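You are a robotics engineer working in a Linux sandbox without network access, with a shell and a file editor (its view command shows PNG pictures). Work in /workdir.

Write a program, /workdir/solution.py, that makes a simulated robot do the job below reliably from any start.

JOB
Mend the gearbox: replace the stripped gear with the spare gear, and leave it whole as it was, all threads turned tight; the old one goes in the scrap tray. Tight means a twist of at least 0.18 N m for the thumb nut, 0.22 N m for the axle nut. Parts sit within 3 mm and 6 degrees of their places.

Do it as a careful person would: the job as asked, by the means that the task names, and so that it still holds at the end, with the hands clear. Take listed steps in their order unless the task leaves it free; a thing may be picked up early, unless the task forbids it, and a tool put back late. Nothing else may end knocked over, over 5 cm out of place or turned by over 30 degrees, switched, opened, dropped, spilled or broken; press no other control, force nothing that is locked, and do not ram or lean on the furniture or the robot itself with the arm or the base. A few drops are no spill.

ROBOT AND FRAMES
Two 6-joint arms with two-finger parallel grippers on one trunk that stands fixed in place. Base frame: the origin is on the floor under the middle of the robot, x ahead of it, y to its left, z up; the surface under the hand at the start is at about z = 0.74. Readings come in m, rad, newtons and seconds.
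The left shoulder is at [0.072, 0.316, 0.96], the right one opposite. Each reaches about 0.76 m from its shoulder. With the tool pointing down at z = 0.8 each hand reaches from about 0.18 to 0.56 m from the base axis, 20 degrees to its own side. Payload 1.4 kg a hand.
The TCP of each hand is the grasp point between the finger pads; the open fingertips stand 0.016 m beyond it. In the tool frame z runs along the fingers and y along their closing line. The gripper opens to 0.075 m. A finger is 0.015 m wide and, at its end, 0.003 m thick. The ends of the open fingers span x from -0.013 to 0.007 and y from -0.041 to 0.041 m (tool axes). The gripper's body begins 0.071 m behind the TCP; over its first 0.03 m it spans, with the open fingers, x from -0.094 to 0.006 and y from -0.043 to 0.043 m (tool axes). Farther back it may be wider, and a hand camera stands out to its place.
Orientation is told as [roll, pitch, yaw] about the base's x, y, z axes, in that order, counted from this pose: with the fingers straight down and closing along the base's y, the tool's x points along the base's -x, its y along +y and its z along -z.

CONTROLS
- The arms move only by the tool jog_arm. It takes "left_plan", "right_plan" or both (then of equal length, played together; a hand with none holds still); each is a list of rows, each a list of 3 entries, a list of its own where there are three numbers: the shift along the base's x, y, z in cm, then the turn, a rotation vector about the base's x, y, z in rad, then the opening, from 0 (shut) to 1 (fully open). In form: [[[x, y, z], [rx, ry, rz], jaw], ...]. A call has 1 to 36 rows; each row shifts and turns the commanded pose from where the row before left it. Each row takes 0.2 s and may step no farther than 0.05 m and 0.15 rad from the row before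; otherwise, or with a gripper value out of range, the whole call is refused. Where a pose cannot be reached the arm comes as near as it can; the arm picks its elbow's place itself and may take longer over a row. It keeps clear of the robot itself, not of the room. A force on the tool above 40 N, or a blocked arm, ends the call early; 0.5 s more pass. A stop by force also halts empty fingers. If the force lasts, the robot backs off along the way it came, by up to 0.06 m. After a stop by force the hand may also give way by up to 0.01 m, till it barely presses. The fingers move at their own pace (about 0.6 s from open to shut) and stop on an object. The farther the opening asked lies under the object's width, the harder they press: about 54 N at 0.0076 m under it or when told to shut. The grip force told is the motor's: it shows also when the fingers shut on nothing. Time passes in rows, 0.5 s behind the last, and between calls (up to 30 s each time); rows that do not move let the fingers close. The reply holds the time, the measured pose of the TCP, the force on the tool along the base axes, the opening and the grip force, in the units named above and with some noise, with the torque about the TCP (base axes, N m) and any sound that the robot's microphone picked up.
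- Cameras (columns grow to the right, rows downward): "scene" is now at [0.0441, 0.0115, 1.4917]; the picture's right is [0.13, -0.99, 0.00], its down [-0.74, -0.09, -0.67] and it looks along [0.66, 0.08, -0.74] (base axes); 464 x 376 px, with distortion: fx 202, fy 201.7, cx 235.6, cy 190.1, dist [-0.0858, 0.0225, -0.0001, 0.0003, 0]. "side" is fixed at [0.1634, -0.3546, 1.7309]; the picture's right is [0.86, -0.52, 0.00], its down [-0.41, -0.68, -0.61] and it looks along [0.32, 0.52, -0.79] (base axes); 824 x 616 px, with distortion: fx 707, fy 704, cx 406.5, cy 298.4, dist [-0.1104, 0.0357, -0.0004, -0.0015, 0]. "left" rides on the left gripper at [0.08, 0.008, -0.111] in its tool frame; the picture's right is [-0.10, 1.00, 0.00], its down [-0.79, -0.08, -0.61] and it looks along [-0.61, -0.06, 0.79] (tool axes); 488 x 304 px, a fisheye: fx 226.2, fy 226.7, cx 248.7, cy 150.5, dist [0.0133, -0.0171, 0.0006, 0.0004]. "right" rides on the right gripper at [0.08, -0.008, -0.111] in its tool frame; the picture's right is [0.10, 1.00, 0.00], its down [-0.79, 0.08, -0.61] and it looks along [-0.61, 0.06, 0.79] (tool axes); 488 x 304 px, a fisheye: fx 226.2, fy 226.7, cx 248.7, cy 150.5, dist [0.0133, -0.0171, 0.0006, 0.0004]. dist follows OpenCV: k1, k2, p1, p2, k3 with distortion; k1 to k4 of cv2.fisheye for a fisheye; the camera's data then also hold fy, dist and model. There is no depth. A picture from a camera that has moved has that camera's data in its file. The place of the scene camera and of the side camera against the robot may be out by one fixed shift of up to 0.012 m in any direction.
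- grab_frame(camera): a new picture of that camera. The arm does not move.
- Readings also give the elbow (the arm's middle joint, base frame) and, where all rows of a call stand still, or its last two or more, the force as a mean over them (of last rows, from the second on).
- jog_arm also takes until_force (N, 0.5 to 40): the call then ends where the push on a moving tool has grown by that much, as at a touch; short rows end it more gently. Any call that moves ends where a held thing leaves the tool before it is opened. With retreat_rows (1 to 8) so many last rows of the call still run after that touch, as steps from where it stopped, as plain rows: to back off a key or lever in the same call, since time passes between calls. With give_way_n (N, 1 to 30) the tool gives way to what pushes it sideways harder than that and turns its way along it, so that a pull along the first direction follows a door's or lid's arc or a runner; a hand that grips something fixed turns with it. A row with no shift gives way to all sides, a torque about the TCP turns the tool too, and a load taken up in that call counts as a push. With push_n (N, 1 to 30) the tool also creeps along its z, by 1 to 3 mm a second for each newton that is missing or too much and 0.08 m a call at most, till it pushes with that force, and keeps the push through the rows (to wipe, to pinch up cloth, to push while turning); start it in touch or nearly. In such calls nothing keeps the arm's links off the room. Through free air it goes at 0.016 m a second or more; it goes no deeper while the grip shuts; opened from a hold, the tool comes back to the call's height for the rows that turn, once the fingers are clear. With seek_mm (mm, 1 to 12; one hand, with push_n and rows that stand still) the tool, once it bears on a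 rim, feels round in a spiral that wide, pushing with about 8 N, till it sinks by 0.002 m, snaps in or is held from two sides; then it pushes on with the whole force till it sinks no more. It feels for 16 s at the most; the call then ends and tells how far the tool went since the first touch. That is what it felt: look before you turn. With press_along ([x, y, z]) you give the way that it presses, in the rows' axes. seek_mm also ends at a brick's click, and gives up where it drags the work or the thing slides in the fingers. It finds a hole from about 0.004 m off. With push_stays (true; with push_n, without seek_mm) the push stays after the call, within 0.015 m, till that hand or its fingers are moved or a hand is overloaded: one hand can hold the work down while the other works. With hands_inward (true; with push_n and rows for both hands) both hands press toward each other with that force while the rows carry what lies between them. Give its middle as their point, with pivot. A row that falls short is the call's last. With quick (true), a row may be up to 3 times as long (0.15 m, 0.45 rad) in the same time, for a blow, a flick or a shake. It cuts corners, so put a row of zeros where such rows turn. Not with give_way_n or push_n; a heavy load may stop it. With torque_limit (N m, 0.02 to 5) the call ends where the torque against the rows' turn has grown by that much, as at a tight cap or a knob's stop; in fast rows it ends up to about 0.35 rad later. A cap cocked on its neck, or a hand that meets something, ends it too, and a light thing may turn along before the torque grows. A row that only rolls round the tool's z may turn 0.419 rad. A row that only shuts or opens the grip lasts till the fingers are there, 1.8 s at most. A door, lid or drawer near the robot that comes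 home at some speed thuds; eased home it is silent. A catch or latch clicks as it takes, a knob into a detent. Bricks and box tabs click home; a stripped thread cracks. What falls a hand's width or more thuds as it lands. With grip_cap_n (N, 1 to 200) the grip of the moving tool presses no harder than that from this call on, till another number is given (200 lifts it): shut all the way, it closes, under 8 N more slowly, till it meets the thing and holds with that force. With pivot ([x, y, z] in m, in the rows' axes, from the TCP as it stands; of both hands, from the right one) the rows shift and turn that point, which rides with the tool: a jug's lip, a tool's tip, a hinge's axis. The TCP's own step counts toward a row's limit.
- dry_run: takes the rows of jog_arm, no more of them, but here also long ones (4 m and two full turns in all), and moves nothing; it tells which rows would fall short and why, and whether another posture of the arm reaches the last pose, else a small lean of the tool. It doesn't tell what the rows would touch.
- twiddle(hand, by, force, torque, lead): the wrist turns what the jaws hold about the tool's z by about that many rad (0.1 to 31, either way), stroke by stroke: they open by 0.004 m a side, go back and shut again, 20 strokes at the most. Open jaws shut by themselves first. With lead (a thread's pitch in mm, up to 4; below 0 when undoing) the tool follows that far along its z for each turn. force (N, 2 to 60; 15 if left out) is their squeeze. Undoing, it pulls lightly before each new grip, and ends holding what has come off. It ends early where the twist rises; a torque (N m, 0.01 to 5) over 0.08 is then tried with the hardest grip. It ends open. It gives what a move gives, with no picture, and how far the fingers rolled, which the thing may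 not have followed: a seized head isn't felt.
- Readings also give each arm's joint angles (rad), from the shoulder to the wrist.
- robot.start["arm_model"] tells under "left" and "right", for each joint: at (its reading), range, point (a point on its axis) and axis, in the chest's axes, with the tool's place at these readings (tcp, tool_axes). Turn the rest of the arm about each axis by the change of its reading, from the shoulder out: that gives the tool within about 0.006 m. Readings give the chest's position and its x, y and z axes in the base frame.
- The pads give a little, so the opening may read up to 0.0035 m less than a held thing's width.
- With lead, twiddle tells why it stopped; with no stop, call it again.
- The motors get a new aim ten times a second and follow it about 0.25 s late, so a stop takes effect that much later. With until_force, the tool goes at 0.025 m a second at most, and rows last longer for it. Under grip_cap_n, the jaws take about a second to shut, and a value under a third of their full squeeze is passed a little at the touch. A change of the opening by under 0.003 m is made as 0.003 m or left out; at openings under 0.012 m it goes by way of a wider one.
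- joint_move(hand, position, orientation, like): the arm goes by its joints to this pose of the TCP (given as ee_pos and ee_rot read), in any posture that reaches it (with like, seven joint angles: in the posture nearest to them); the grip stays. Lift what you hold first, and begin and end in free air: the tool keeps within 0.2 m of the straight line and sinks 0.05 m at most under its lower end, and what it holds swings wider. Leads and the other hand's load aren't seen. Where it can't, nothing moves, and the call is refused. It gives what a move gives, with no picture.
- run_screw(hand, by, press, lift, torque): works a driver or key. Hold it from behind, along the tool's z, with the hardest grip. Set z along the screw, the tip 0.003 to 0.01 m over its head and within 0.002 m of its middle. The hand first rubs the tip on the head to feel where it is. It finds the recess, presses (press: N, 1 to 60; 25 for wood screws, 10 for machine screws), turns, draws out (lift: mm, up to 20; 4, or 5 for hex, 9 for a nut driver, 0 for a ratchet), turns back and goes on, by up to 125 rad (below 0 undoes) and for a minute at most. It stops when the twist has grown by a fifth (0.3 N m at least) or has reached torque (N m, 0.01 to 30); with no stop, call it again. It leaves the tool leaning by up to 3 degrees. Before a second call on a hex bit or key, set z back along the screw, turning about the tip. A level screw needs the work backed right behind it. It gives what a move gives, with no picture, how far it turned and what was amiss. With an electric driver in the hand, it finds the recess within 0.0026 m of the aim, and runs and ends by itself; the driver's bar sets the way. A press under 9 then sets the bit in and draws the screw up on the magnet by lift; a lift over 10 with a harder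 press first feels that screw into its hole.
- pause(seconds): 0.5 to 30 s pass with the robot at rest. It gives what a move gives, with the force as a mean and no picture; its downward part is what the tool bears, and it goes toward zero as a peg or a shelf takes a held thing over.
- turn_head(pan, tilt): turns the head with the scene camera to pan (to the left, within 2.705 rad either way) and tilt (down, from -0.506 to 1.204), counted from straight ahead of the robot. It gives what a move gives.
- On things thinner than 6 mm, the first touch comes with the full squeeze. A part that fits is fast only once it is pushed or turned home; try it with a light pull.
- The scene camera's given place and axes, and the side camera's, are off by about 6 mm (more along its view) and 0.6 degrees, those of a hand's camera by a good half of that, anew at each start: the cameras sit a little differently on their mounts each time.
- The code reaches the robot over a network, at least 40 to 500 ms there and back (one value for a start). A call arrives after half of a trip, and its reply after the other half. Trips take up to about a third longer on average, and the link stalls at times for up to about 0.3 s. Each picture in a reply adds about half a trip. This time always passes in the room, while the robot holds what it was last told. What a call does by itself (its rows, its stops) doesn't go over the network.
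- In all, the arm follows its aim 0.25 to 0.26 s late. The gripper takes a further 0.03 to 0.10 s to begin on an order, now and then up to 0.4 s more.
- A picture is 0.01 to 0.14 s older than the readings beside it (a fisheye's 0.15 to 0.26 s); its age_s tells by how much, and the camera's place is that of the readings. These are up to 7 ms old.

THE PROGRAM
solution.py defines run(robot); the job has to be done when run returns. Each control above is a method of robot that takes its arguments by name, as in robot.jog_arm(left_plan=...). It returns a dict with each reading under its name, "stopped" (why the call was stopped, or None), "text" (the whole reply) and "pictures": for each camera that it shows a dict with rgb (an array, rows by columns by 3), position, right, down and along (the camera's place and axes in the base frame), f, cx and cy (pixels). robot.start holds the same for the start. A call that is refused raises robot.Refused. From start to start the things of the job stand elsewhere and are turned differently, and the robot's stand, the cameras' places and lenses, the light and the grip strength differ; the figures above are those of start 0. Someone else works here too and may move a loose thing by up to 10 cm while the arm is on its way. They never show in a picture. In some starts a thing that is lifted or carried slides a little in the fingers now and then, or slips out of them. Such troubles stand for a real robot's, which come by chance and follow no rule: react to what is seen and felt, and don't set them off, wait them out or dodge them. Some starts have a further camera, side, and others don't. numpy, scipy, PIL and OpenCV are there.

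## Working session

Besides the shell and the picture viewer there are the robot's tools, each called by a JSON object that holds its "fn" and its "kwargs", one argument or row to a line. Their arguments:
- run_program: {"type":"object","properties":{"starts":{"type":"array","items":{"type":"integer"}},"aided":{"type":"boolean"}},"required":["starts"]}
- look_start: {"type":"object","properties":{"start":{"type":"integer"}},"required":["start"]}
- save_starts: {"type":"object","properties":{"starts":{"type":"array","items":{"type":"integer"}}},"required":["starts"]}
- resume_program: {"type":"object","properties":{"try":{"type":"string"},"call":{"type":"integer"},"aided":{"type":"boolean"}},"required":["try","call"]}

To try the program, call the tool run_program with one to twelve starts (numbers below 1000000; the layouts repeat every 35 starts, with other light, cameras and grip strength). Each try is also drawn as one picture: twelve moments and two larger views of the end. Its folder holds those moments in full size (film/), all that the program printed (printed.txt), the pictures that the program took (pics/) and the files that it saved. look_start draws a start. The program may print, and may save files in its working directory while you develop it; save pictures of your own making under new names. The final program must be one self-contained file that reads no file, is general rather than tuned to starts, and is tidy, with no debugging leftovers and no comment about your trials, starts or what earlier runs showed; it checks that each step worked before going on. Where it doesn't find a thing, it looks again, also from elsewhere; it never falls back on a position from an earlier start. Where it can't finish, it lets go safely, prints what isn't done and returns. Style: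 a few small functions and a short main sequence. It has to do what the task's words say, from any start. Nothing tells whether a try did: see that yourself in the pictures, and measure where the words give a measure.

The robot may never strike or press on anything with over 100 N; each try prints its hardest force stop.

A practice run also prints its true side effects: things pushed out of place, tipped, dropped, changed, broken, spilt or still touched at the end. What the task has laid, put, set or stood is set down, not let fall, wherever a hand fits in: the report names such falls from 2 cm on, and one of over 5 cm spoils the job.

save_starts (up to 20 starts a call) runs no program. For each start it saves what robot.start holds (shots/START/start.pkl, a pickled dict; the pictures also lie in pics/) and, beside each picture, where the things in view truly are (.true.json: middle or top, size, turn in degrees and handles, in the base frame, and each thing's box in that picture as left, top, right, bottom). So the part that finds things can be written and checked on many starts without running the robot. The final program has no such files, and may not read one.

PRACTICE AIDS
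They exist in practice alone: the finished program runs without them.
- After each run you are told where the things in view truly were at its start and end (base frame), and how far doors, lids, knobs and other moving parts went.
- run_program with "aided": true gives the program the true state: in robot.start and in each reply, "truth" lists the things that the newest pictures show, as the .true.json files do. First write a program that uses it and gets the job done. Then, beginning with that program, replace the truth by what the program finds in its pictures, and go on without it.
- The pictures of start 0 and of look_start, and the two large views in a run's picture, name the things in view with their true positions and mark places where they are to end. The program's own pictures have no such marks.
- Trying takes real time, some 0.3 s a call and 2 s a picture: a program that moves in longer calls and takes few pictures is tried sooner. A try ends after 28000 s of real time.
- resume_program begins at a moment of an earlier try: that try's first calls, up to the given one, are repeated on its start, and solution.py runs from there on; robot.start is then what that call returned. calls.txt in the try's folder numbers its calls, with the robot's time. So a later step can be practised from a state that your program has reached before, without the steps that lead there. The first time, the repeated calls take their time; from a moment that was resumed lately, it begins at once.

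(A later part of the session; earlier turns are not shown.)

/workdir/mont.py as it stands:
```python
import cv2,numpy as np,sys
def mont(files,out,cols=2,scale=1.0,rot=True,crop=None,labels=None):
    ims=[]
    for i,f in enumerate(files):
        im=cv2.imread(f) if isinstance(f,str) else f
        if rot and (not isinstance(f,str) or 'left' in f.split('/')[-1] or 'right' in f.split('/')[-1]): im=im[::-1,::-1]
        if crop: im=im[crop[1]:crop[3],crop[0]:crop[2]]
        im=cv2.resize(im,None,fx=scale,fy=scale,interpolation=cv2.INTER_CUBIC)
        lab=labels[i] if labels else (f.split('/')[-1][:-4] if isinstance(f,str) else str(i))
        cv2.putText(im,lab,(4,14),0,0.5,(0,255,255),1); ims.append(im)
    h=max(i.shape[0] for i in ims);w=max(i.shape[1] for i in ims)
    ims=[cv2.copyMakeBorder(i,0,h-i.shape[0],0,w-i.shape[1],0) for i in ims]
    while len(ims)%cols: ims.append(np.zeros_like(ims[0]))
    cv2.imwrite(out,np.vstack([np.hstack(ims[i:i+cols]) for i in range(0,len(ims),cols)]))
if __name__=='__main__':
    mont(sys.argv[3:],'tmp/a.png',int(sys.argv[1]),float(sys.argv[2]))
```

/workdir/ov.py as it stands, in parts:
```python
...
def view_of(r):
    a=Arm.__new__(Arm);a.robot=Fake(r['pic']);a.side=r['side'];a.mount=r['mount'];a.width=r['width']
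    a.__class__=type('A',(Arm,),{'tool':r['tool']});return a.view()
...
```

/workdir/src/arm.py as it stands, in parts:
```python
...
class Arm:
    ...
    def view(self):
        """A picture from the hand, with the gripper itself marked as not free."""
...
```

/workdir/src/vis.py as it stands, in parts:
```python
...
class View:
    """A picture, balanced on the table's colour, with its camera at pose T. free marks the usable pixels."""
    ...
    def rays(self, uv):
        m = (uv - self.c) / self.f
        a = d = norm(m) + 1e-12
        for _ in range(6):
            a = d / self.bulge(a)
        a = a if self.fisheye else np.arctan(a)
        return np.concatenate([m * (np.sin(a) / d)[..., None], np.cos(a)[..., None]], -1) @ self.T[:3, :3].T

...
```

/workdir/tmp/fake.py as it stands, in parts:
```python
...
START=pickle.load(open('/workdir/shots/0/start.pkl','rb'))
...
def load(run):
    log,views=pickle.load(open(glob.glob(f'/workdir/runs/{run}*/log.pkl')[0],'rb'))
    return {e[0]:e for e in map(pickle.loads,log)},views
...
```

```bash
cd /workdir && cat tmp/harness_full.py && cat dev.py && cat summ.py && cat seg.sh && cat build.py && python3 summ.py 029 | head -80
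```

```text
import sys;sys.path.insert(0,'/workdir')
from dev import *
import job
from job import *
def run(robot):
    out,sys.stdout=sys.stdout,open('trace.txt','w',buffering=1)
    b=Bench(Logged(robot));trace(b);steps(b,job)
    try:
        job.mend(b)
    finally:
        dump(b);sys.stdout=out
        for l in open('trace.txt'):
            if l.startswith(('Trouble','Not done')): print(l[:110].strip())
"""development helpers: logging, checkpoints"""
import sys,pickle,os,time
sys.path.insert(0,'/workdir/src')
import numpy as np
np.set_printoptions(precision=1,suppress=True,linewidth=220)
TRUE={'wheel':'drive wheel','near thumb nut':'thumb nut','far thumb nut':'thumb nut','bridge':'bearing bridge','tray':'scrap tray'}
class Logged:
    def __init__(s,robot,n=0): s.r=robot;s.start=robot.start;s.Refused=robot.Refused;s.log=[];s.n=n;s.views=[];s.truth=None;s.last=None
    def __getattr__(s,name):
        if name.startswith('__'): raise AttributeError(name)
        def f(**k):
            r=getattr(s.r,name)(**k);s.n+=1;s.log.append(pickle.dumps((s.n,name,k,{a:b for a,b in r.items() if a!='pictures'})))
            if r.get('pictures'): s.pic=list(r['pictures'].values())[0]
            if 'time_s' in r and 'left_ee_pos' in r: s.last=r
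            if r.get('truth'): s.truth=r['truth']
            return r
        return f
def extra(r):
    return ' | '.join(l for l in r['text'].split('\n') if not l.startswith(('left_','right_','chest','head','time_s','left joints allow','right joints allow')))
def attach(b,robot): b.robot=b.left.robot=b.right.robot=robot
def save(b,tag=''):
    r=b.robot;attach(b,None);pickle.dump((b,r.n),open(f'state_{r.n}.pkl','wb'));attach(b,r);print('checkpoint',tag,r.n)
def load(robot,path):
    b,n=pickle.load(open('/workdir/runs/'+path,'rb'));attach(b,Logged(robot,n))
    import parts
    for k,p in parts.make_parts().items():
        o=b.parts[k].__dict__
        o.update({a:v for a,v in p.__dict__.items() if a not in('T','slack','shown','found','lean','span')})
    if 'left_ee_pos' in robot.start: b.left.read(robot.start);b.right.read(robot.start)
    return b
def packed(pic):
    import cv2
    return dict(pic,rgb=cv2.imencode('.jpg',pic['rgb'][...,::-1],[cv2.IMWRITE_JPEG_QUALITY,95,cv2.IMWRITE_JPEG_SAMPLING_FACTOR,cv2.IMWRITE_JPEG_SAMPLING_FACTOR_444])[1])
def record(b,arm,view,tag=''):
    b.robot.views.append(dict(n=b.robot.n,tag=tag,pic=packed(b.robot.pic),T=view.T,tool=arm.tool,side=arm.side,mount=arm.mount,width=arm.width,poses={k:p.T for k,p in b.parts.items()},
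        mounted=[p.name for p in b.mounted],held=b.held and b.held.name,found={k:(p.shown,p.found) for k,p in b.parts.items()},truth=b.robot.truth))
def truth(b,name):
    return [(np.array(t.get('centre',t.get('top')))*1e3,t.get('yaw'),t.get('tilt')) for t in (b.robot.truth or []) if t['name']==TRUE.get(name,name)]
def dump(b): pickle.dump((b.robot.log,b.robot.views),open('log.pkl','wb'))
def trace(b):
    """print and record every fit and every move"""
    import bench,arm as A
    def short(b,arm):
        s=''
        if b.held:
            T=arm.tool@b.in_hand;d=A.difference(T,b.seat(b.held))*1e3
            s=' off %s'%d if A.norm(d[:2])<15 else ' at %s'%(T[:3,3]*1e3)
        else: s=' tcp %s yaw %.0f'%((arm.tool[:3,3]-(b.frame.T[:3,3] if b.frame.T is not None else 0))*1e3,np.degrees(A.yaw_of(arm.tool)))
        return s
    if getattr(bench.Bench,'traced',0): return
    bench.Bench.traced=1
    fit0,move0,nudge0,grip0=bench.Bench.fit,bench.Bench.move,A.Arm.nudge,A.Arm.grip
    head=lambda:'%d t%.0f'%(b.robot.n,b.robot.last['time_s'] if b.robot.last else 0)
    def fit(s,view,arm,part=None,*a,**k):
        fit0(s,view,arm,part,*a,**k)
        if s.robot.views and s.robot.views[-1]['n']==s.robot.n: s.robot.views.pop()
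        record(s,arm,view,s.held.name if s.held else part.name if part else '')
        g=s.gearbox_found() if arm is s.left else None
        print(head(),' fit',arm.side[0],'err',arm.error*1e3,'box %s'%(g and round(g,2)),*['%s %d/%.2f'%(p.name,p.shown,p.found) for p in(part,s.held) if p],
              ('hand %s %s'%(s.in_hand[:3,3]*1e3,s.in_hand[:2,2]*1e3)+short(s,arm) if s.held else ''),(part.T[:2,3]*1e3,round(np.degrees(A.yaw_of(part.T)))) if part else '',truth(s,(part or s.held).name) if part or s.held else '')
    def move(s,arm,*p,**k):
        try: move0(s,arm,*p,**k)
        finally: print(head(),' move',arm.side[0],short(s,arm),'miss',(arm.tool[:3,3]-p[-1][:3,3])*1e3,'F',arm.force,'w %.1f'%(arm.width*1e3),extra(s.robot.last)[:150])
    def nudge(arm,sh): nudge0(arm,sh);print(head(),' nudge',sh[:2]*1e3,short(b,arm))
    def grip(arm,o,**k): grip0(arm,o,**k);print(head(),' grip %.0f w %.1f'%(o*1e3,arm.width*1e3),short(b,arm),extra(b.robot.last)[:150])
    bench.Bench.fit,bench.Bench.move,A.Arm.nudge,A.Arm.grip=fit,move,nudge,grip
def steps(b,job):
    """print and checkpoint around the job's steps"""
    import arm as A
    if getattr(job,'wrapped_steps',0): return
    job.wrapped_steps=1
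    def wrap(name,keep=False):
        f=getattr(job,name)
        def g(*a,**k):
            print('>>',name,*[x.name for x in a if hasattr(x,'name')],flush=True)
            r=f(*a,**k)
            if keep:
                save(b,name+' '+' '.join(x.name for x in a if hasattr(x,'name')));print('   real time',time.strftime('%H:%M:%S'),*[(x.name,x.T is not None and x.T[:3,3]*1e3,truth(b,x.name)) for x in a if hasattr(x,'name')])
            elif name in('sight','height_on_pin','tighten','stroke_span'): print('<<',name,r,a[-2].torque if name=='tighten' and 0 else '')
            return r
        setattr(job,name,g)
    for n in('survey','put_aside','scrap','put_on'): wrap(n,True)
    for n in('find_gearbox','square_up','fetch','park','lower_onto','sight','height_on_pin','tighten','free_hands','set_down','lift_off'): wrap(n)
    s0,c0,h0=job.stroke,A.Arm.calibrate,job.check_hold
    def stroke(arm,part,*a,**k):
        z=arm.tool[2,3];r=s0(arm,part,*a,**k)
        print(b.robot.n,' stroke yaw %.0f rise %.1f h %.1f'%(np.degrees(A.yaw_of(arm.tool)),(arm.tool[2,3]-z)*1e3,(part.T-b.seat(part))[2,3]*1e3),'nut',(A.inv(arm.tool)@part.T)[:3,3]*1e3,'F',arm.force,'Mz %.2f w %.1f'%(arm.torque[2],arm.width*1e3),extra(b.robot.last)[:70],[(float(t[0][2]),t[1]) for t in truth(b,part.name) if A.norm(t[0][:2]/1e3-part.T[:2,3])<.02]);return r
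    def calibrate(arm):
        r=c0(arm);print(b.robot.n,' calibrate',arm.side,round(r,2),A.difference(arm.mount,A.MOUNTS[arm.side])*1e3);return r
    def check_hold(bench,arm,*a):
        h0(bench,arm,*a);p=b.held;T=arm.tool@b.in_hand
        print('   hold',p.name,'%d/%.2f'%(p.shown,p.found),b.in_hand[:3,3]*1e3,b.in_hand[:2,2]*1e3,'at',T[:3,3]*1e3,round(np.degrees(A.yaw_of(T))),truth(b,p.name))
    w0,k0=job.comes_away,job.has_its_colour
    def comes_away(arm):
        z=arm.tool[2,3];r=w0(arm);print(b.robot.n,' pull',r,'rise %.1f'%((arm.tool[2,3]-z)*1e3),arm.force);return r
    def has_its_colour(view,part):
        body=part.solids[0];uv=view.project(A.apply(part.T,A.spaced(body.outline*.7,body.z[1],.002)));f=view.is_free(uv)
        print('   colour',f.sum(),view.likeness[view.pixels(uv[f])][:,body.material].mean().round(2));return k0(view,part)
    job.comes_away,job.has_its_colour=comes_away,has_its_colour
    job.stroke,A.Arm.calibrate,job.check_hold=stroke,calibrate,check_hold
"""summ.py run -> troubles, pecks and durations of each start"""
import sys,glob,re,os
for d in sorted(glob.glob(f'/workdir/runs/{sys.argv[1]}*')):
    f=d+'/trace.txt' if os.path.exists(d+'/trace.txt') else d+'/printed.txt'
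    n=t=t0=0;out=[];pecks=None;ft=0
    for l in open(f):
        m=re.match(r'(\d+) t(\d+)',l)
        if m: n,t=int(m[1]),int(m[2])
        if l.startswith('>> lower_onto'): pecks=-1
        elif pecks is not None and ' fit l' in l and ' off ' in l: pecks+=1
        if l.startswith('<< tighten False'): ft+=1
        if l.startswith('Trouble'): out.append(f'\n    !! {n} {l.strip()[9:130]}\n   ')
        if l.startswith('checkpoint'):
            w=l.split();out.append('%s:%ds%s%s'%(''.join(x[:3] for x in w[2:-1]) or 'survey',t-t0,'' if pecks is None else '/p%d'%pecks,'/f%d'%ft if ft else ''));t0=t;pecks=None;ft=0
    print(os.path.basename(d),*out)
#!/bin/bash
# seg.sh run from to [width]
awk -v a=$2 -v b=$3 '{ if ($1 ~ /^[0-9]+$/) n=$1+0; if (n>=a && n<=b) print }' $(ls runs/$1*/trace.txt runs/$1*/printed.txt 2>/dev/null | tail -1) | sed -e 's/array(//g; s/np.float64//g; s/stops so far: [0-9]*//; s/  */ /g; s/\[ /[/g' | cut -c1-${4:-210}
"""joins the modules in src/ into one file: python3 build.py [target]"""
import sys,re
out='''"""Mends the gearbox: takes it apart down to the stripped gear, scraps that, and builds it up again with the spare."""
'''
for n in('vis','parts','arm','bench','job'):
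    s=open(f'/workdir/src/{n}.py').read()
    out+=re.sub(r'^from (vis|parts|arm|bench) import \*\n','',s,flags=re.M)
open(sys.argv[1] if len(sys.argv)>1 else '/workdir/solution.py','w').write(out)
print(len(out.split('\n')),'lines')
029_start103 survey:60s axlnut:231s spa:35s whe:39s neathunut:224s farthunut:335s bri:37s outgea:37s 
    !! 440 the stripped gear was not found.
    
    !! 476 the stripped gear was not found.
    
    !! 512 the stripped gear was not found.
    
    !! 548 the stripped gear was not found.
    
    !! 584 the stripped gear was not found.
   
029_start105 survey:50s axlnut:243s spa:35s whe:40s neathunut:231s farthunut:361s bri:44s outgea:41s strgea:85s spagea:120s/p4 outgea:85s/p2 bri:61s/p1 farthunut:385s/p2 neathunut:285s/p1/f1 whe:56s/p1 spa:47s/p1 axlnut:265s/p1
029_start44 survey:59s axlnut:274s 
    !! 115 the spacer left the fingers.
    
    !! 161 the spacer was not found.
    
    !! 237 the spacer was not found.
    
    !! 304 the spacer was not found.
    
    !! 363 the spacer was not found.
   
029_start73 survey:50s axlnut:227s spa:36s whe:42s neathunut:225s farthunut:342s bri:40s outgea:47s 
    !! 446 the scrap tray was not found.
    strgea:260s spagea:67s/p1 outgea:76s/p1 bri:60s/p1 farthunut:345s/p1 neathunut:275s/p1/f1 whe:58s/p1 spa:57s/p1 axlnut:269s/p2
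029_start74 survey:49s axlnut:232s spa:36s whe:41s neathunut:247s farthunut:342s bri:39s 
    !! 370 the output gear left the fingers.
    outgea:68s strgea:89s spagea:100s/p2 outgea:72s/p1 bri:60s/p1 farthunut:365s/p1 neathunut:279s/p2 
    !! 915 the wheel does not go on.
    whe:271s/p1 spa:48s/p1 axlnut:275s/p1
029_start96 survey:47s axlnut:229s spa:37s whe:34s neathunut:248s farthunut:361s bri:36s outgea:47s strgea:77s 
    !! 602 the spare gear does not go on.
    spagea:358s/p5 outgea:109s/p4 bri:77s/p2 farthunut:392s/p3 
    !! 1057 the near thumb nut does not go on.
    neathunut:458s/p1/f1 whe:52s/p1 spa:57s/p2 axlnut:273s/p1
```

```bash
cd /workdir && cat ov.py tmp/fake.py tmp/jq.py; ls runs/029_start103 | head -30; grep -n "" runs/029_start103/trace.txt | sed -n 1,5p | cut -c1-200; wc -l runs/029_start103/trace.txt
```

```text
"""python3 ov.py run scale cols tags|numbers [crop] -> tmp/a.png pictures with the model's edges"""
import sys,pickle;sys.path.insert(0,'/workdir/src')
from bench import *
import glob,importlib.util
spec=importlib.util.spec_from_file_location('mont','/workdir/mont.py');M=importlib.util.module_from_spec(spec);spec.loader.exec_module(M)
class Fake:
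    def __init__(s,pic): s.pic=dict(pic,rgb=cv2.imdecode(pic['rgb'],1)[...,::-1]) if pic['rgb'].ndim<3 else pic
    def grab_frame(s,camera): return {'pictures':{camera:s.pic}}
def view_of(r):
    a=Arm.__new__(Arm);a.robot=Fake(r['pic']);a.side=r['side'];a.mount=r['mount'];a.width=r['width']
    a.__class__=type('A',(Arm,),{'tool':r['tool']});return a.view()
def parts_of(r):
    P=make_parts()
    for k,T in r['poses'].items(): P[k].T=T
    return P
def overlay(view,parts,scale=2,crop=None,dots=True):
    im=(255*np.clip(view.rgb[...,::-1]/235,0,1)**.7).astype(np.uint8);im=cv2.resize(im,None,fx=scale,fy=scale,interpolation=cv2.INTER_CUBIC)
    if dots:
        fr=cv2.resize(view.free,None,fx=scale,fy=scale,interpolation=cv2.INTER_NEAREST);im[cv2.morphologyEx(fr,cv2.MORPH_GRADIENT,np.ones((2,2)))>0]=(255,0,255)
        X,n,sides,weight,_=visible_edges(view,parts,[])
        if len(X):
            w,t=match(*find_edges(view,X,n,sides,2),np.zeros(len(X)),.6)
            for p,ww in zip(view.project(X),w): cv2.circle(im,tuple(np.round(((p+.5)*scale-.5)*16).astype(int)),12,(0,255,0) if ww>.5 else (0,0,255) if ww<.2 else (0,160,255),-1,cv2.LINE_AA,4)
    if crop: im=im[int(crop[1]*scale):int(crop[3]*scale),int(crop[0]*scale):int(crop[2]*scale)]
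    return im
if __name__=='__main__':
    log,views=pickle.load(open(glob.glob(f'runs/{sys.argv[1]}*/log.pkl')[0],'rb'))
    sel=sys.argv[4].split(',');views=[r for r in views if r['tag'] in sel or str(r['n']) in sel or sel==['all'] or any('-' in s and s[0].isdigit() and int(s.split('-')[0])<=r['n']<=int(s.split('-')[1]) for s in sel)]
    crop=(134,30,364,240) if 'crop' in sys.argv else None
    M.mont([overlay(view_of(r),[p for p in parts_of(r).values() if p.T is not None],float(sys.argv[2]),crop,'plain' not in sys.argv) for r in views],'tmp/a.png',int(sys.argv[3]),1,labels=[f"{r['n']} {r['tag']}" for r in views])
"""a bench rebuilt from a recorded view"""
import sys,pickle,glob;sys.path.insert(0,'/workdir/src');sys.path.insert(0,'/workdir')
from job import *
np.set_printoptions(precision=1,suppress=True,linewidth=220)
START=pickle.load(open('/workdir/shots/0/start.pkl','rb'))
class Fake:
    start=START
    def grab_frame(s,camera): return {'pictures':{camera:s.pic}}
def load(run):
    log,views=pickle.load(open(glob.glob(f'/workdir/runs/{run}*/log.pkl')[0],'rb'))
    return {e[0]:e for e in map(pickle.loads,log)},views
def bench_at(log,r,parked=True):
    rob=Fake();rob.pic=dict(r['pic'],rgb=cv2.imdecode(r['pic']['rgb'],1)[...,::-1]);b=Bench(rob)
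    last=[log[k][3] for k in sorted(log) if k<r['n'] and 'left_ee_pos' in log[k][3]][-1]
    for a in(b.left,b.right): a.read(last)
    arm=getattr(b,r['side']);arm.mount=r['mount'];arm.correct(r['tool'])
    for k,T in r['poses'].items(): b.parts[k].T=T
    b.mounted=[b.parts[k] for k in r['mounted']]
    if r['held']:
        b.held,b.holder=b.parts[r['held']],arm;b.in_hand=inv(arm.tool)@b.held.T
    if parked: b.parked=[p for p in b.standing() if p not in b.mounted and p.name not in('tray','spare gear','stripped gear') and abs(p.T[2,3]-.74)<.001]
    return b,arm
import sys,pickle,glob
import numpy as np
np.set_printoptions(precision=3,suppress=True,linewidth=200)
log,views=pickle.load(open(glob.glob(f'runs/{sys.argv[1]}*/log.pkl')[0],'rb'))
side=sys.argv[4] if len(sys.argv)>4 else 'left'
for e in map(pickle.loads,log):
    if int(sys.argv[2])<=e[0]<=int(sys.argv[3]) and side+'_ee_pos' in e[3]:
        r=e[3];print(e[0],e[1],np.array(r[side+'_joint angles']),np.array(r[side+'_ee_pos']),r[side+'_wrist_force'],(r['stopped'] or '')[:40],[l for l in r['text'].split('\n') if not l.startswith(('left_','right_','chest','head','time_s'))][:3] if len(sys.argv)>5 else '')
calls.txt
film
film.png
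log.pkl
pics
printed.txt
solution.py
state_112.pkl
state_129.pkl
state_146.pkl
state_211.pkl
state_356.pkl
state_37.pkl
state_373.pkl
state_389.pkl
trace.txt
1:>> survey
2:2 t3  move r  tcp [ 397.7 -302.5  968.4] yaw 1 miss [-0.4  0.  -1.6] F [-3.8  0.  -2.1] w 75.0 
3:3 t6  move r  tcp [ 281.4 -199.   972.4] yaw 51 miss [1.4 1.  2.4] F [1.8 1.2 0.7] w 75.0 
4:4  calibrate right 0.91 [-5.3  2.5  0.2  2.  -1.9 -4.6]
5:6 t10  move l  tcp [395.8 308.1 968.3] yaw -0 miss [-2.3  0.6 -1.7] F [-2.8 -0.3 -1.6] w 75.0 
431 runs/029_start103/trace.txt
```

```bash
cd /workdir && ./seg.sh 029_start103 389 445 230
```

```text
389 t998 move l tcp [-178. -115.8 75.2] yaw -28 miss [0.8 0. 1.8] F [0. -0.4 -1.3] w 44.7 
checkpoint put_aside output gear 389
 real time 04:41:10 ('output gear', [278.6, 181.8, 740. ]), [([279., 184., 779.]), 151.0, 0)])
>> scrap stripped gear
390 t1000 move l tcp [-178.7 -115.9 113.6] yaw -28 miss [-0.7 -0.1 0.5] F [-0.1 0.5 -1. ] w 47.7 
391 t1003 move l tcp [-1.6 -42.5 106.5] yaw -54 miss [-1.6 0.4 -0.6] F [-5.5 -0.1 0.1] w 47.7 
392 t1005 move l tcp [0.6 -44.4 89.4] yaw -54 miss [0.7 -1.5 0.4] F [-0.2 -0.2 2.4] w 47.7 
394 t1006 fit l err [3. -3.8 0.7 23.9 12.3 36.7] box 0.67 
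395 t1008 move l tcp [2.5 -42.2 64.7] yaw -54 miss [2.5 0.7 0.7] F [0.6 -0.3 0.7] w 47.7 
396 t1010 nudge [-2.5 -0.7] tcp [-1. -43. 65.5] yaw -54
397 t1011 grip 0 w 27.3 tcp [-0. -42.9 65.2] yaw -54 
>> lift_off
398 t1014 move l off [-1.6 0.6 42.8 2.6 8. -318.1] miss [-1.3 0.5 -2.2] F [-0.7 0.6 -2.4] w 27.3 
>> park
399 t1017 move l off [-1.5 -0.8 120.7 5.7 9.8 -321. ] miss [0.2 -1.5 0.2] F [0.2 0.1 -1.2] w 27.3 
400 t1022 move l at [301.1 80. 761.7] miss [1.1 -0.1 -0.3] F [-1.5 2.6 -0.1] w 27.3 
402 t1023 fit l err [2.3 1.3 1.1 25.3 15.6 37.6] box 0.71 stripped gear 99/0.42 hand [0.1 -0.5 34.1] [-14.8 1.6] at [303. 84.6 761.7] [([303., 87., 775.]), -79.0, 0)]
 hold stripped gear 103/0.60 [0.1 -0.6 34.3] [-18.3 11.2] at [302.9 84.5 761.5] -115 [([303., 87., 775.]), -79.0, 0)]
>> set_down
403 t1026 move l at [297.8 82.1 740.1] miss [-1.8 1.9 4.1] F [-0.4 1.6 9.8] w 27.3 
405 t1028 grip 48 w 48.3 at [297. 81.6 741. ] 
406 t1030 move l tcp [-161.1 -215.9 63.2] yaw -25 miss [-0.9 1. -0.2] F [1. 0.2 -1.8] w 48.3 
>> fetch stripped gear
407 t1032 move l tcp [-160.2 -215.1 104.8] yaw -25 miss [0.9 0.7 -0.2] F [-0.7 0. -2.8] w 48.3 
408 t1037 move l tcp [-160.4 1.6 207.1] yaw -0 miss [-3.1 0.3 -2.9] F [-3.3 -1. -0.6] w 48.3 
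410 t1044 move r tcp [-162.1 -223. 102.3] yaw 83 miss [-1.9 -1. -2.7] F [-1.8 -1.8 -0.2] w 48.0 
411 t1046 move r tcp [-159.8 -221.3 63.5] yaw 82 miss [0.4 0.7 -1.4] F [0.9 -0.2 0.4] w 48.0 
>> sight stripped gear
413 t1047 fit r err [-0.6 -0.1 -3.1 -20. 6.3 -4.9] box None 
413 t1047 fit r err [-0.3 -0. -3.2 -20.4 6.2 -4.8] box None stripped gear 99/0.02 ([296.6, 83.7]), -97) [([222., 85., 754.]), -62.0, 0)]
413 t1047 fit r err [-0.1 0.1 -3.1 -20.5 6.7 -4.9] box None stripped gear 97/0.03 ([296.5, 84.2]), -97) [([222., 85., 754.]), -62.0, 0)]
413 t1047 fit r err [0.2 -0.3 -2.5 -20.3 8.7 -4. ] box None stripped gear 89/0.51 ([222.6, 85.1]), 9) [([222., 85., 754.]), -62.0, 0)]
413 t1047 fit r err [0.3 -0.3 -2.3 -20.4 9.6 -3.9] box None stripped gear 89/0.53 ([222.3, 85.4]), 10) [([222., 85., 754.]), -62.0, 0)]
<< sight True 
415 t1051 move r tcp [-157.1 -225.5 105.8] yaw 82 miss [0.4 -1.1 0.8] F [-0.2 0.4 -2.1] w 48.0 
416 t1058 move r tcp [-158.5 -600.3 207.6] yaw 0 miss [-1.2 -1.6 -2.4] F [-2.1 0.4 -0.8] w 48.0 
418 t1061 move l tcp [-22.3 -0.8 217.9] yaw -0 miss [-2.3 -0.8 -2.1] F [-3.9 0.1 -1. ] w 75.0 
420 t1062 fit l err [3.2 -2.1 0.2 14.5 13.4 41.7] box 0.74 
422 t1068 move l tcp [28.5 -80.2 218.6] yaw 86 miss [-1.5 -0.2 -1.4] F [-5. 1.6 -2.7] w 75.0 
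424 t1068 fit l err [2.8 -2.8 0.8 25.2 10.1 37.9] box 0.76 
426 t1075 move l tcp [-118.1 -150.7 222. ] yaw -29 miss [1.9 -0.7 2. ] F [2.9 -0.7 0.9] w 75.0 
428 t1076 fit l err [3.9 0.2 0.3 19.1 15.7 41. ] box 0.76 
430 t1079 move l tcp [-199.9 -101.3 224.4] yaw -0 miss [0.1 -1.3 4.4] F [2. -1.5 0.2] w 75.0 
432 t1080 fit l err [2.3 -0.5 0. 20.8 9.3 35.3] box 0.69 
434 t1084 move l tcp [-151.9 48.7 216.4] yaw 46 miss [-1.9 -1.3 -3.6] F [-2.5 -0.7 -1.4] w 75.0 
436 t1085 fit l err [3.8 -3.2 0.7 14.2 14.5 35.9] box 0.75 
438 t1093 move l tcp [29.2 83.6 219.6] yaw -86 miss [-0.8 3.6 -0.4] F [-2.4 -1.8 -1.3] w 75.0 
440 t1094 fit l err [2.4 -3.9 0.9 14. 17.8 36.7] box 0.8 
Trouble: the stripped gear was not found.
>> free_hands
>> scrap stripped gear
```

View /workdir/runs/029_start103/film.png

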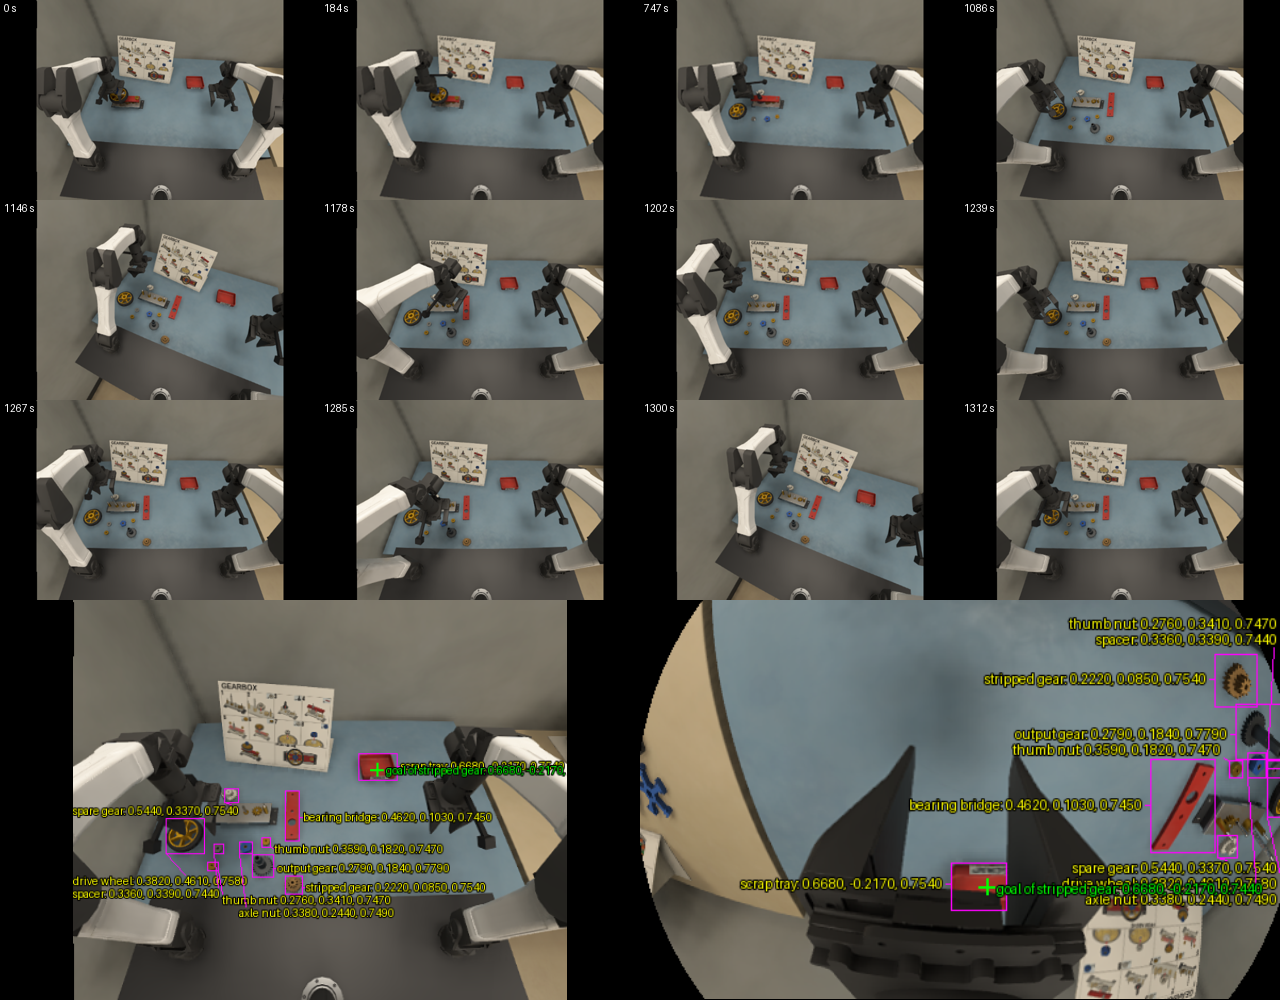

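```bash
cd /workdir && ls runs/029_start103/pics | head -5; ls runs/029_start103/pics | wc -l; ls runs/029_start103/film; python3 ov.py 029_start103 2 2 413,428,432,436 plain
```

```text
000_left.json
000_left.png
000_right.json
000_right.png
000_scene.json
330
00_0s.png
01_184s.png
02_747s.png
03_1086s.png
04_1146s.png
05_1178s.png
06_1202s.png
07_1239s.png
08_1267s.png
09_1285s.png
10_1300s.png
11_1312s.png
```

View /workdir/tmp/a.png

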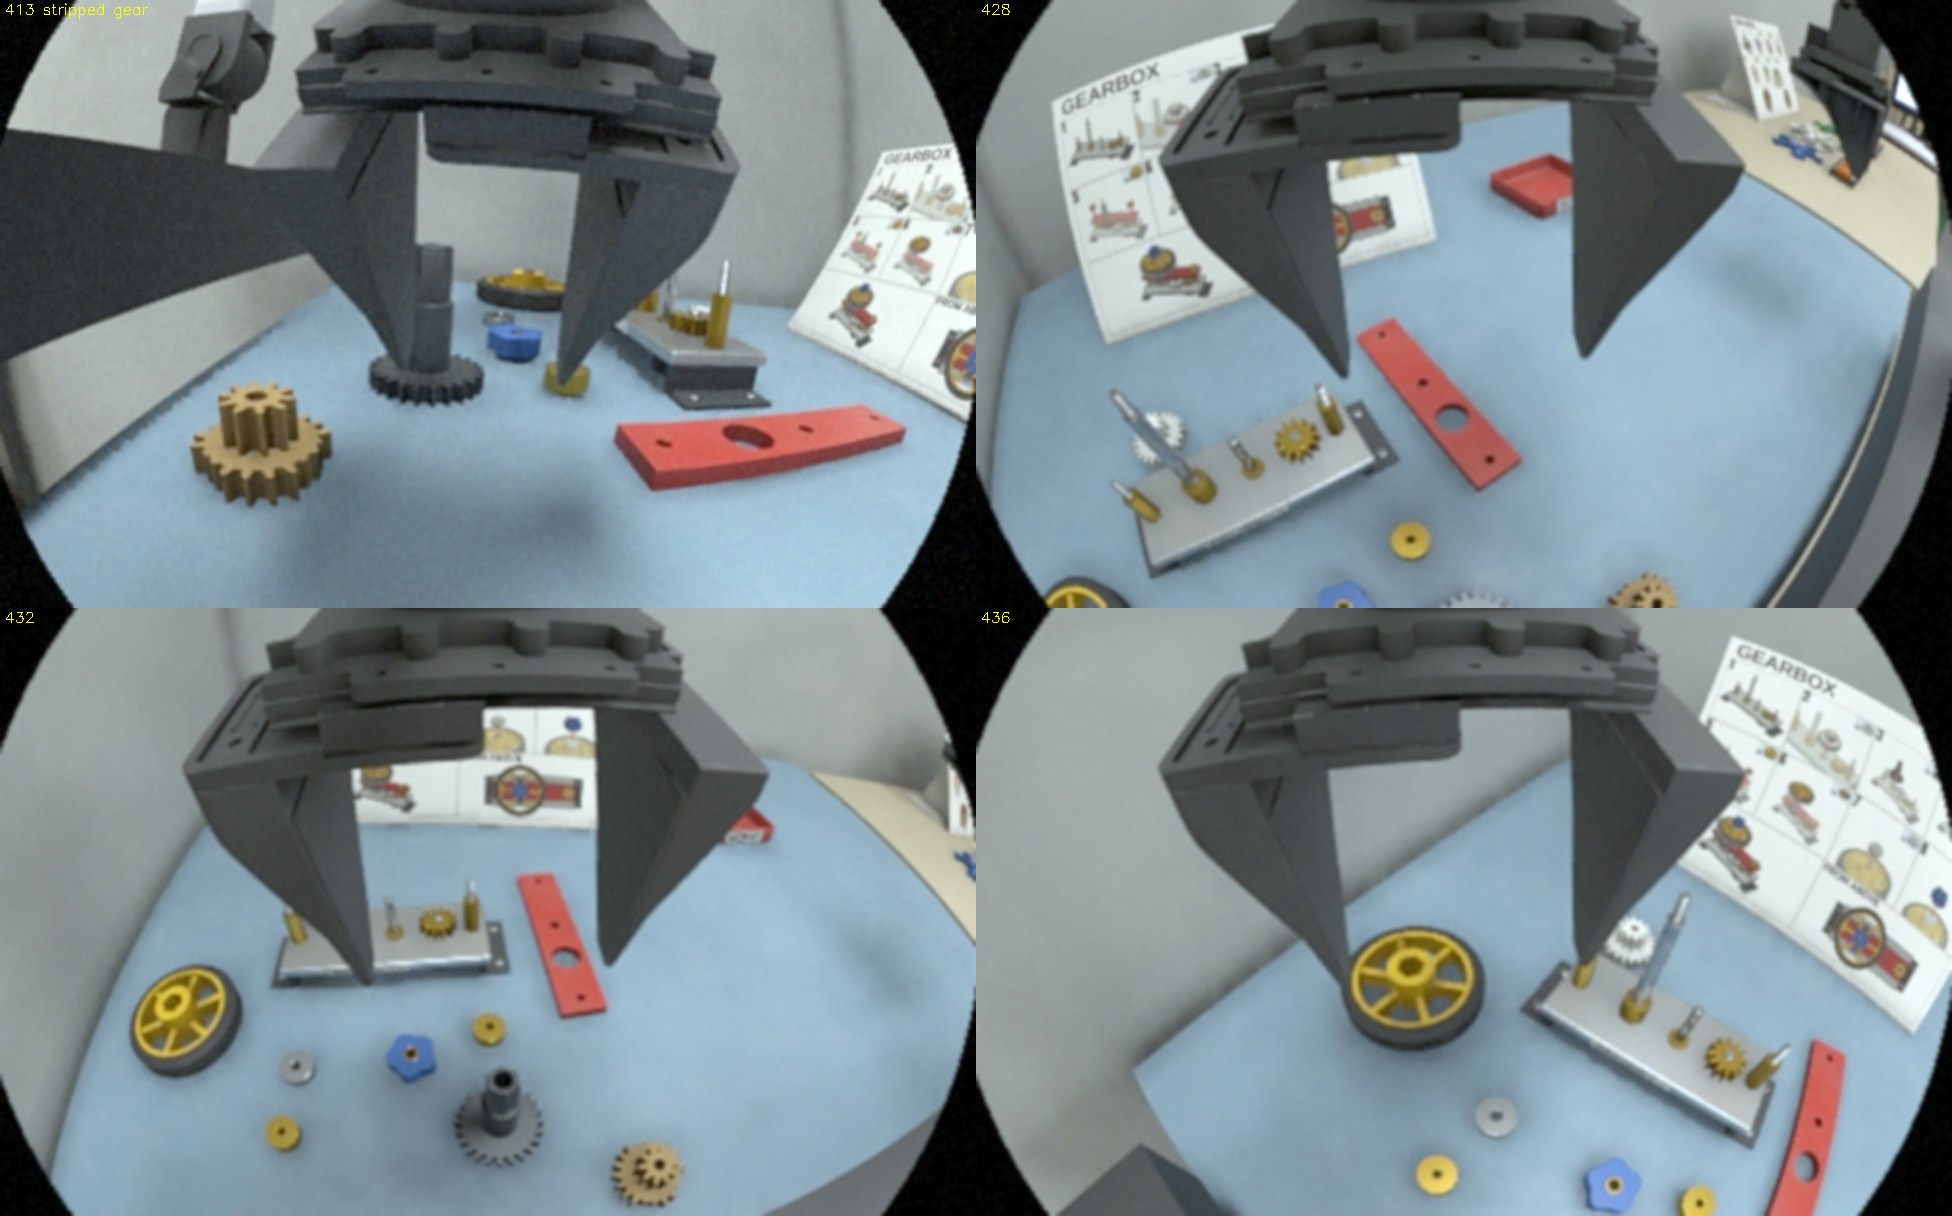

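View /workdir/start0/pics/000_side.png

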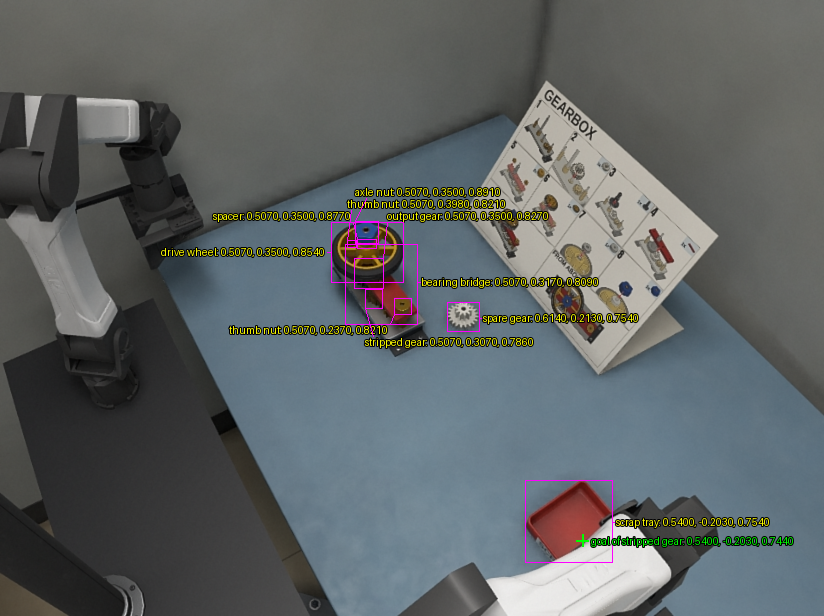

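```bash
cd /workdir/tmp && cat > edge.py <<'E'
from fake import *
import ov
log,views=load('029_start103')
def ray(view,uv):
    d=view.rays(np.array([uv],float))[0];o=view.T[:3,3];return o,d
def show(tag,view,uv):
    o,d=ray(view,uv);print(tag,'eye',o*1e3,[ (z,np.round((o+d*(z-o[2])/d[2])[:2]*1e3)) for z in(.74,.76,.78,.8,.82,.84)])
V={r['n']:ov.view_of(r) for r in views if r['n'] in(413,428,432,436)}
# montage pictures are turned by 180 degrees
un=lambda u,v,i:(487-(u-976*(i%2))/2,303-(v-608*(i//2))/2)
show('413 platform',V[413],un(100,328,0));show('413 platform',V[413],un(280,265,0))
show('413 table',V[413],un(100,458,0));show('413 table',V[413],un(280,315,0))
show('432 platform',V[432],un(880,1145,2));show('432 platform',V[432],un(940,1108,2))
show('436 corner',V[436],un(1140,1145,3));show('436 table',V[436],un(1170,1140,3));show('436 table corner',V[436],un(1135,1072,3))
s=View(START['pictures']['side'])
show('side corner',s,(155,298));show('side platform',s,(250,500));show('side table',s,(280,500));show('side table',s,(200,340))
E
python3 edge.py; cd ..; cat list.txt | head -40
```

```text
413 platform eye [287.6 -55.  834.4] [(0.74, array([ 11., 225.])), (0.76, array([ 69., 166.])), (0.78, array([128., 107.])), (0.8, array([187.,  47.])), (0.82, array([245., -12.])), (0.84, array([304., -72.]))]
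413 platform eye [287.6 -55.  834.4] [(0.74, array([ 19., 640.])), (0.76, array([ 76., 492.])), (0.78, array([133., 345.])), (0.8, array([190., 198.])), (0.82, array([247.,  51.])), (0.84, array([303., -96.]))]
413 table eye [287.6 -55.  834.4] [(0.74, array([154.,  65.])), (0.76, array([183.,  40.])), (0.78, array([211.,  14.])), (0.8, array([239., -11.])), (0.82, array([267., -37.])), (0.84, array([295., -62.]))]
413 table eye [287.6 -55.  834.4] [(0.74, array([144., 316.])), (0.76, array([174., 238.])), (0.78, array([205., 159.])), (0.8, array([235.,  80.])), (0.82, array([266.,   2.])), (0.84, array([296., -77.]))]
432 platform eye [ 163.2  209.5 1058.8] [(0.74, array([ 168., -150.])), (0.76, array([ 168., -127.])), (0.78, array([ 168., -105.])), (0.8, array([167., -82.])), (0.82, array([167., -60.])), (0.84, array([167., -37.]))]
432 platform eye [ 163.2  209.5 1058.8] [(0.74, array([ 162., -270.])), (0.76, array([ 162., -240.])), (0.78, array([ 162., -210.])), (0.8, array([ 162., -180.])), (0.82, array([ 162., -150.])), (0.84, array([ 162., -119.]))]
436 corner eye [ 236.4  286.2 1055.7] [(0.74, array([118., 519.])), (0.76, array([126., 505.])), (0.78, array([133., 490.])), (0.8, array([141., 475.])), (0.82, array([148., 460.])), (0.84, array([156., 446.]))]
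436 table eye [ 236.4  286.2 1055.7] [(0.74, array([145., 504.])), (0.76, array([151., 490.])), (0.78, array([157., 477.])), (0.8, array([162., 463.])), (0.82, array([168., 449.])), (0.84, array([174., 435.]))]
436 table corner eye [ 236.4  286.2 1055.7] [(0.74, array([148., 584.])), (0.76, array([154., 565.])), (0.78, array([159., 546.])), (0.8, array([165., 527.])), (0.82, array([171., 509.])), (0.84, array([176., 490.]))]
side corner eye [ 163.4 -354.6 1730.9] [(0.74, array([173., 534.])), (0.76, array([173., 516.])), (0.78, array([172., 498.])), (0.8, array([172., 480.])), (0.82, array([172., 462.])), (0.84, array([172., 444.]))]
side platform eye [ 163.4 -354.6 1730.9] [(0.74, array([168.,  97.])), (0.76, array([168.,  88.])), (0.78, array([168.,  79.])), (0.8, array([168.,  70.])), (0.82, array([168.,  61.])), (0.84, array([168.,  52.]))]
side table eye [ 163.4 -354.6 1730.9] [(0.74, array([206.,  75.])), (0.76, array([206.,  66.])), (0.78, array([205.,  57.])), (0.8, array([204.,  49.])), (0.82, array([203.,  40.])), (0.84, array([202.,  31.]))]
side table eye [ 163.4 -354.6 1730.9] [(0.74, array([210., 405.])), (0.76, array([209., 389.])), (0.78, array([208., 374.])), (0.8, array([207., 359.])), (0.82, array([206., 343.])), (0.84, array([205., 328.]))]
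== 0 [0.1881, 0.5218, 0.8802] [0.3991, -0.3048, 0.8831] [0.127, 0.836] [0.0002, -0.0, 0.96] [('scene', (376, 464), 202.0), ('right', (304, 488), 226.2), ('left', (304, 488), 226.2), ('side', (616, 824), 707.0)]
    axle nut [0.507, 0.35, 0.891] [0.037, 0.039, 0.019] -90.0 [0.882, 0.901]
    bearing bridge [0.507, 0.317, 0.809] [0.189, 0.042, 0.01] -90.0 [0.804, 0.814]
    drive wheel [0.507, 0.35, 0.854] [0.118, 0.12, 0.036] -90.0 [0.836, 0.872]
    output gear [0.507, 0.35, 0.827] [0.064, 0.064, 0.078] -90.0 [0.788, 0.866]
    scrap tray [0.54, -0.203, 0.754] [0.13, 0.11, 0.028] -88.0 [0.74, 0.768]
    spacer [0.507, 0.35, 0.877] [0.029, 0.029, 0.009] -90.0 [0.873, 0.882]
    spare gear [0.614, 0.213, 0.754] [0.054, 0.054, 0.029] -5.0 [0.74, 0.769]
    stripped gear [0.507, 0.307, 0.786] [0.054, 0.054, 0.029] -90.0 [0.772, 0.801]
    thumb nut [0.507, 0.237, 0.821] [0.026, 0.026, 0.015] -90.0 [0.814, 0.829]
    thumb nut [0.507, 0.398, 0.821] [0.026, 0.026, 0.015] -90.0 [0.814, 0.829]
== 1 [0.1741, 0.531, 0.8844] [0.4004, -0.2981, 0.8828] [0.086, 0.948] [-0.0002, -0.0001, 0.9601] [('scene', (376, 464), 246.5), ('right', (304, 488), 226.2), ('left', (304, 488), 226.2), ('side', (616, 824), 763.9)]
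    axle nut [0.457, 0.35, 0.891] [0.037, 0.039, 0.019] -90.0 [0.882, 0.901]
    bearing bridge [0.457, 0.317, 0.809] [0.189, 0.042, 0.01] -90.0 [0.804, 0.814]
    drive wheel [0.457, 0.35, 0.854] [0.118, 0.12, 0.036] -90.0 [0.836, 0.872]
    output gear [0.457, 0.35, 0.827] [0.064, 0.064, 0.078] -90.0 [0.788, 0.866]
    scrap tray [0.618, -0.167, 0.754] [0.13, 0.11, 0.028] -106.0 [0.74, 0.768]
    spacer [0.457, 0.35, 0.877] [0.029, 0.029, 0.009] -90.0 [0.873, 0.882]
    spare gear [0.388, 0.234, 0.754] [0.054, 0.054, 0.029] -78.0 [0.74, 0.769]
    stripped gear [0.457, 0.307, 0.786] [0.054, 0.054, 0.029] -90.0 [0.772, 0.801]
    thumb nut [0.457, 0.237, 0.821] [0.026, 0.026, 0.015] -90.0 [0.814, 0.829]
    thumb nut [0.457, 0.398, 0.821] [0.026, 0.026, 0.015] -90.0 [0.814, 0.829]
== 2 [0.1837, 0.5253, 0.8886] [0.398, -0.3019, 0.8841] [0.227, 1.072] [-0.0001, 0.0001, 0.9601] [('scene', (376, 464), 204.2), ('right', (304, 488), 226.2), ('left', (304, 488), 226.2), ('side', (616, 824), 763.9)]
    axle nut [0.457, 0.35, 0.891] [0.037, 0.039, 0.019] -90.0 [0.882, 0.901]
    bearing bridge [0.457, 0.317, 0.809] [0.189, 0.042, 0.01] -90.0 [0.804, 0.814]
    drive wheel [0.457, 0.35, 0.854] [0.118, 0.12, 0.036] -90.0 [0.836, 0.872]
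    output gear [0.457, 0.35, 0.827] [0.064, 0.064, 0.078] -90.0 [0.788, 0.866]
    scrap tray [0.584, -0.185, 0.754] [0.13, 0.11, 0.028] -65.0 [0.74, 0.768]
    spacer [0.457, 0.35, 0.877] [0.029, 0.029, 0.009] -90.0 [0.873, 0.882]
    spare gear [0.601, 0.185, 0.754] [0.054, 0.054, 0.029] -179.0 [0.74, 0.769]
    stripped gear [0.457, 0.307, 0.786] [0.054, 0.054, 0.029] -90.0 [0.772, 0.801]
    thumb nut [0.457, 0.237, 0.821] [0.026, 0.026, 0.015] -90.0 [0.814, 0.829]
    thumb nut [0.457, 0.398, 0.821] [0.026, 0.026, 0.015] -90.0 [0.814, 0.829]
== 3 [0.1617, 0.5346, 0.8819] [0.3993, -0.2966, 0.8835] [0.307, 0.969] [0.0, -0.0001, 0.9598] [('scene', (376, 464), 218.4), ('right', (304, 488), 226.2), ('left', (304, 488), 226.2), ('side', (616, 824), 605.4)]
    axle nut [0.457, 0.4, 0.891] [0.037, 0.039, 0.019] -90.0 [0.882, 0.901]
    bearing bridge [0.457, 0.367, 0.809] [0.189, 0.042, 0.01] -90.0 [0.804, 0.814]
    drive wheel [0.457, 0.4, 0.854] [0.118, 0.12, 0.036] -90.0 [0.836, 0.872]
    output gear [0.457, 0.4, 0.827] [0.064, 0.064, 0.078] -90.0 [0.788, 0.866]
    scrap tray [0.589, -0.101, 0.754] [0.13, 0.11, 0.028] -124.0 [0.74, 0.768]
    spacer [0.457, 0.4, 0.877] [0.029, 0.029, 0.009] -90.0 [0.873, 0.882]
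```

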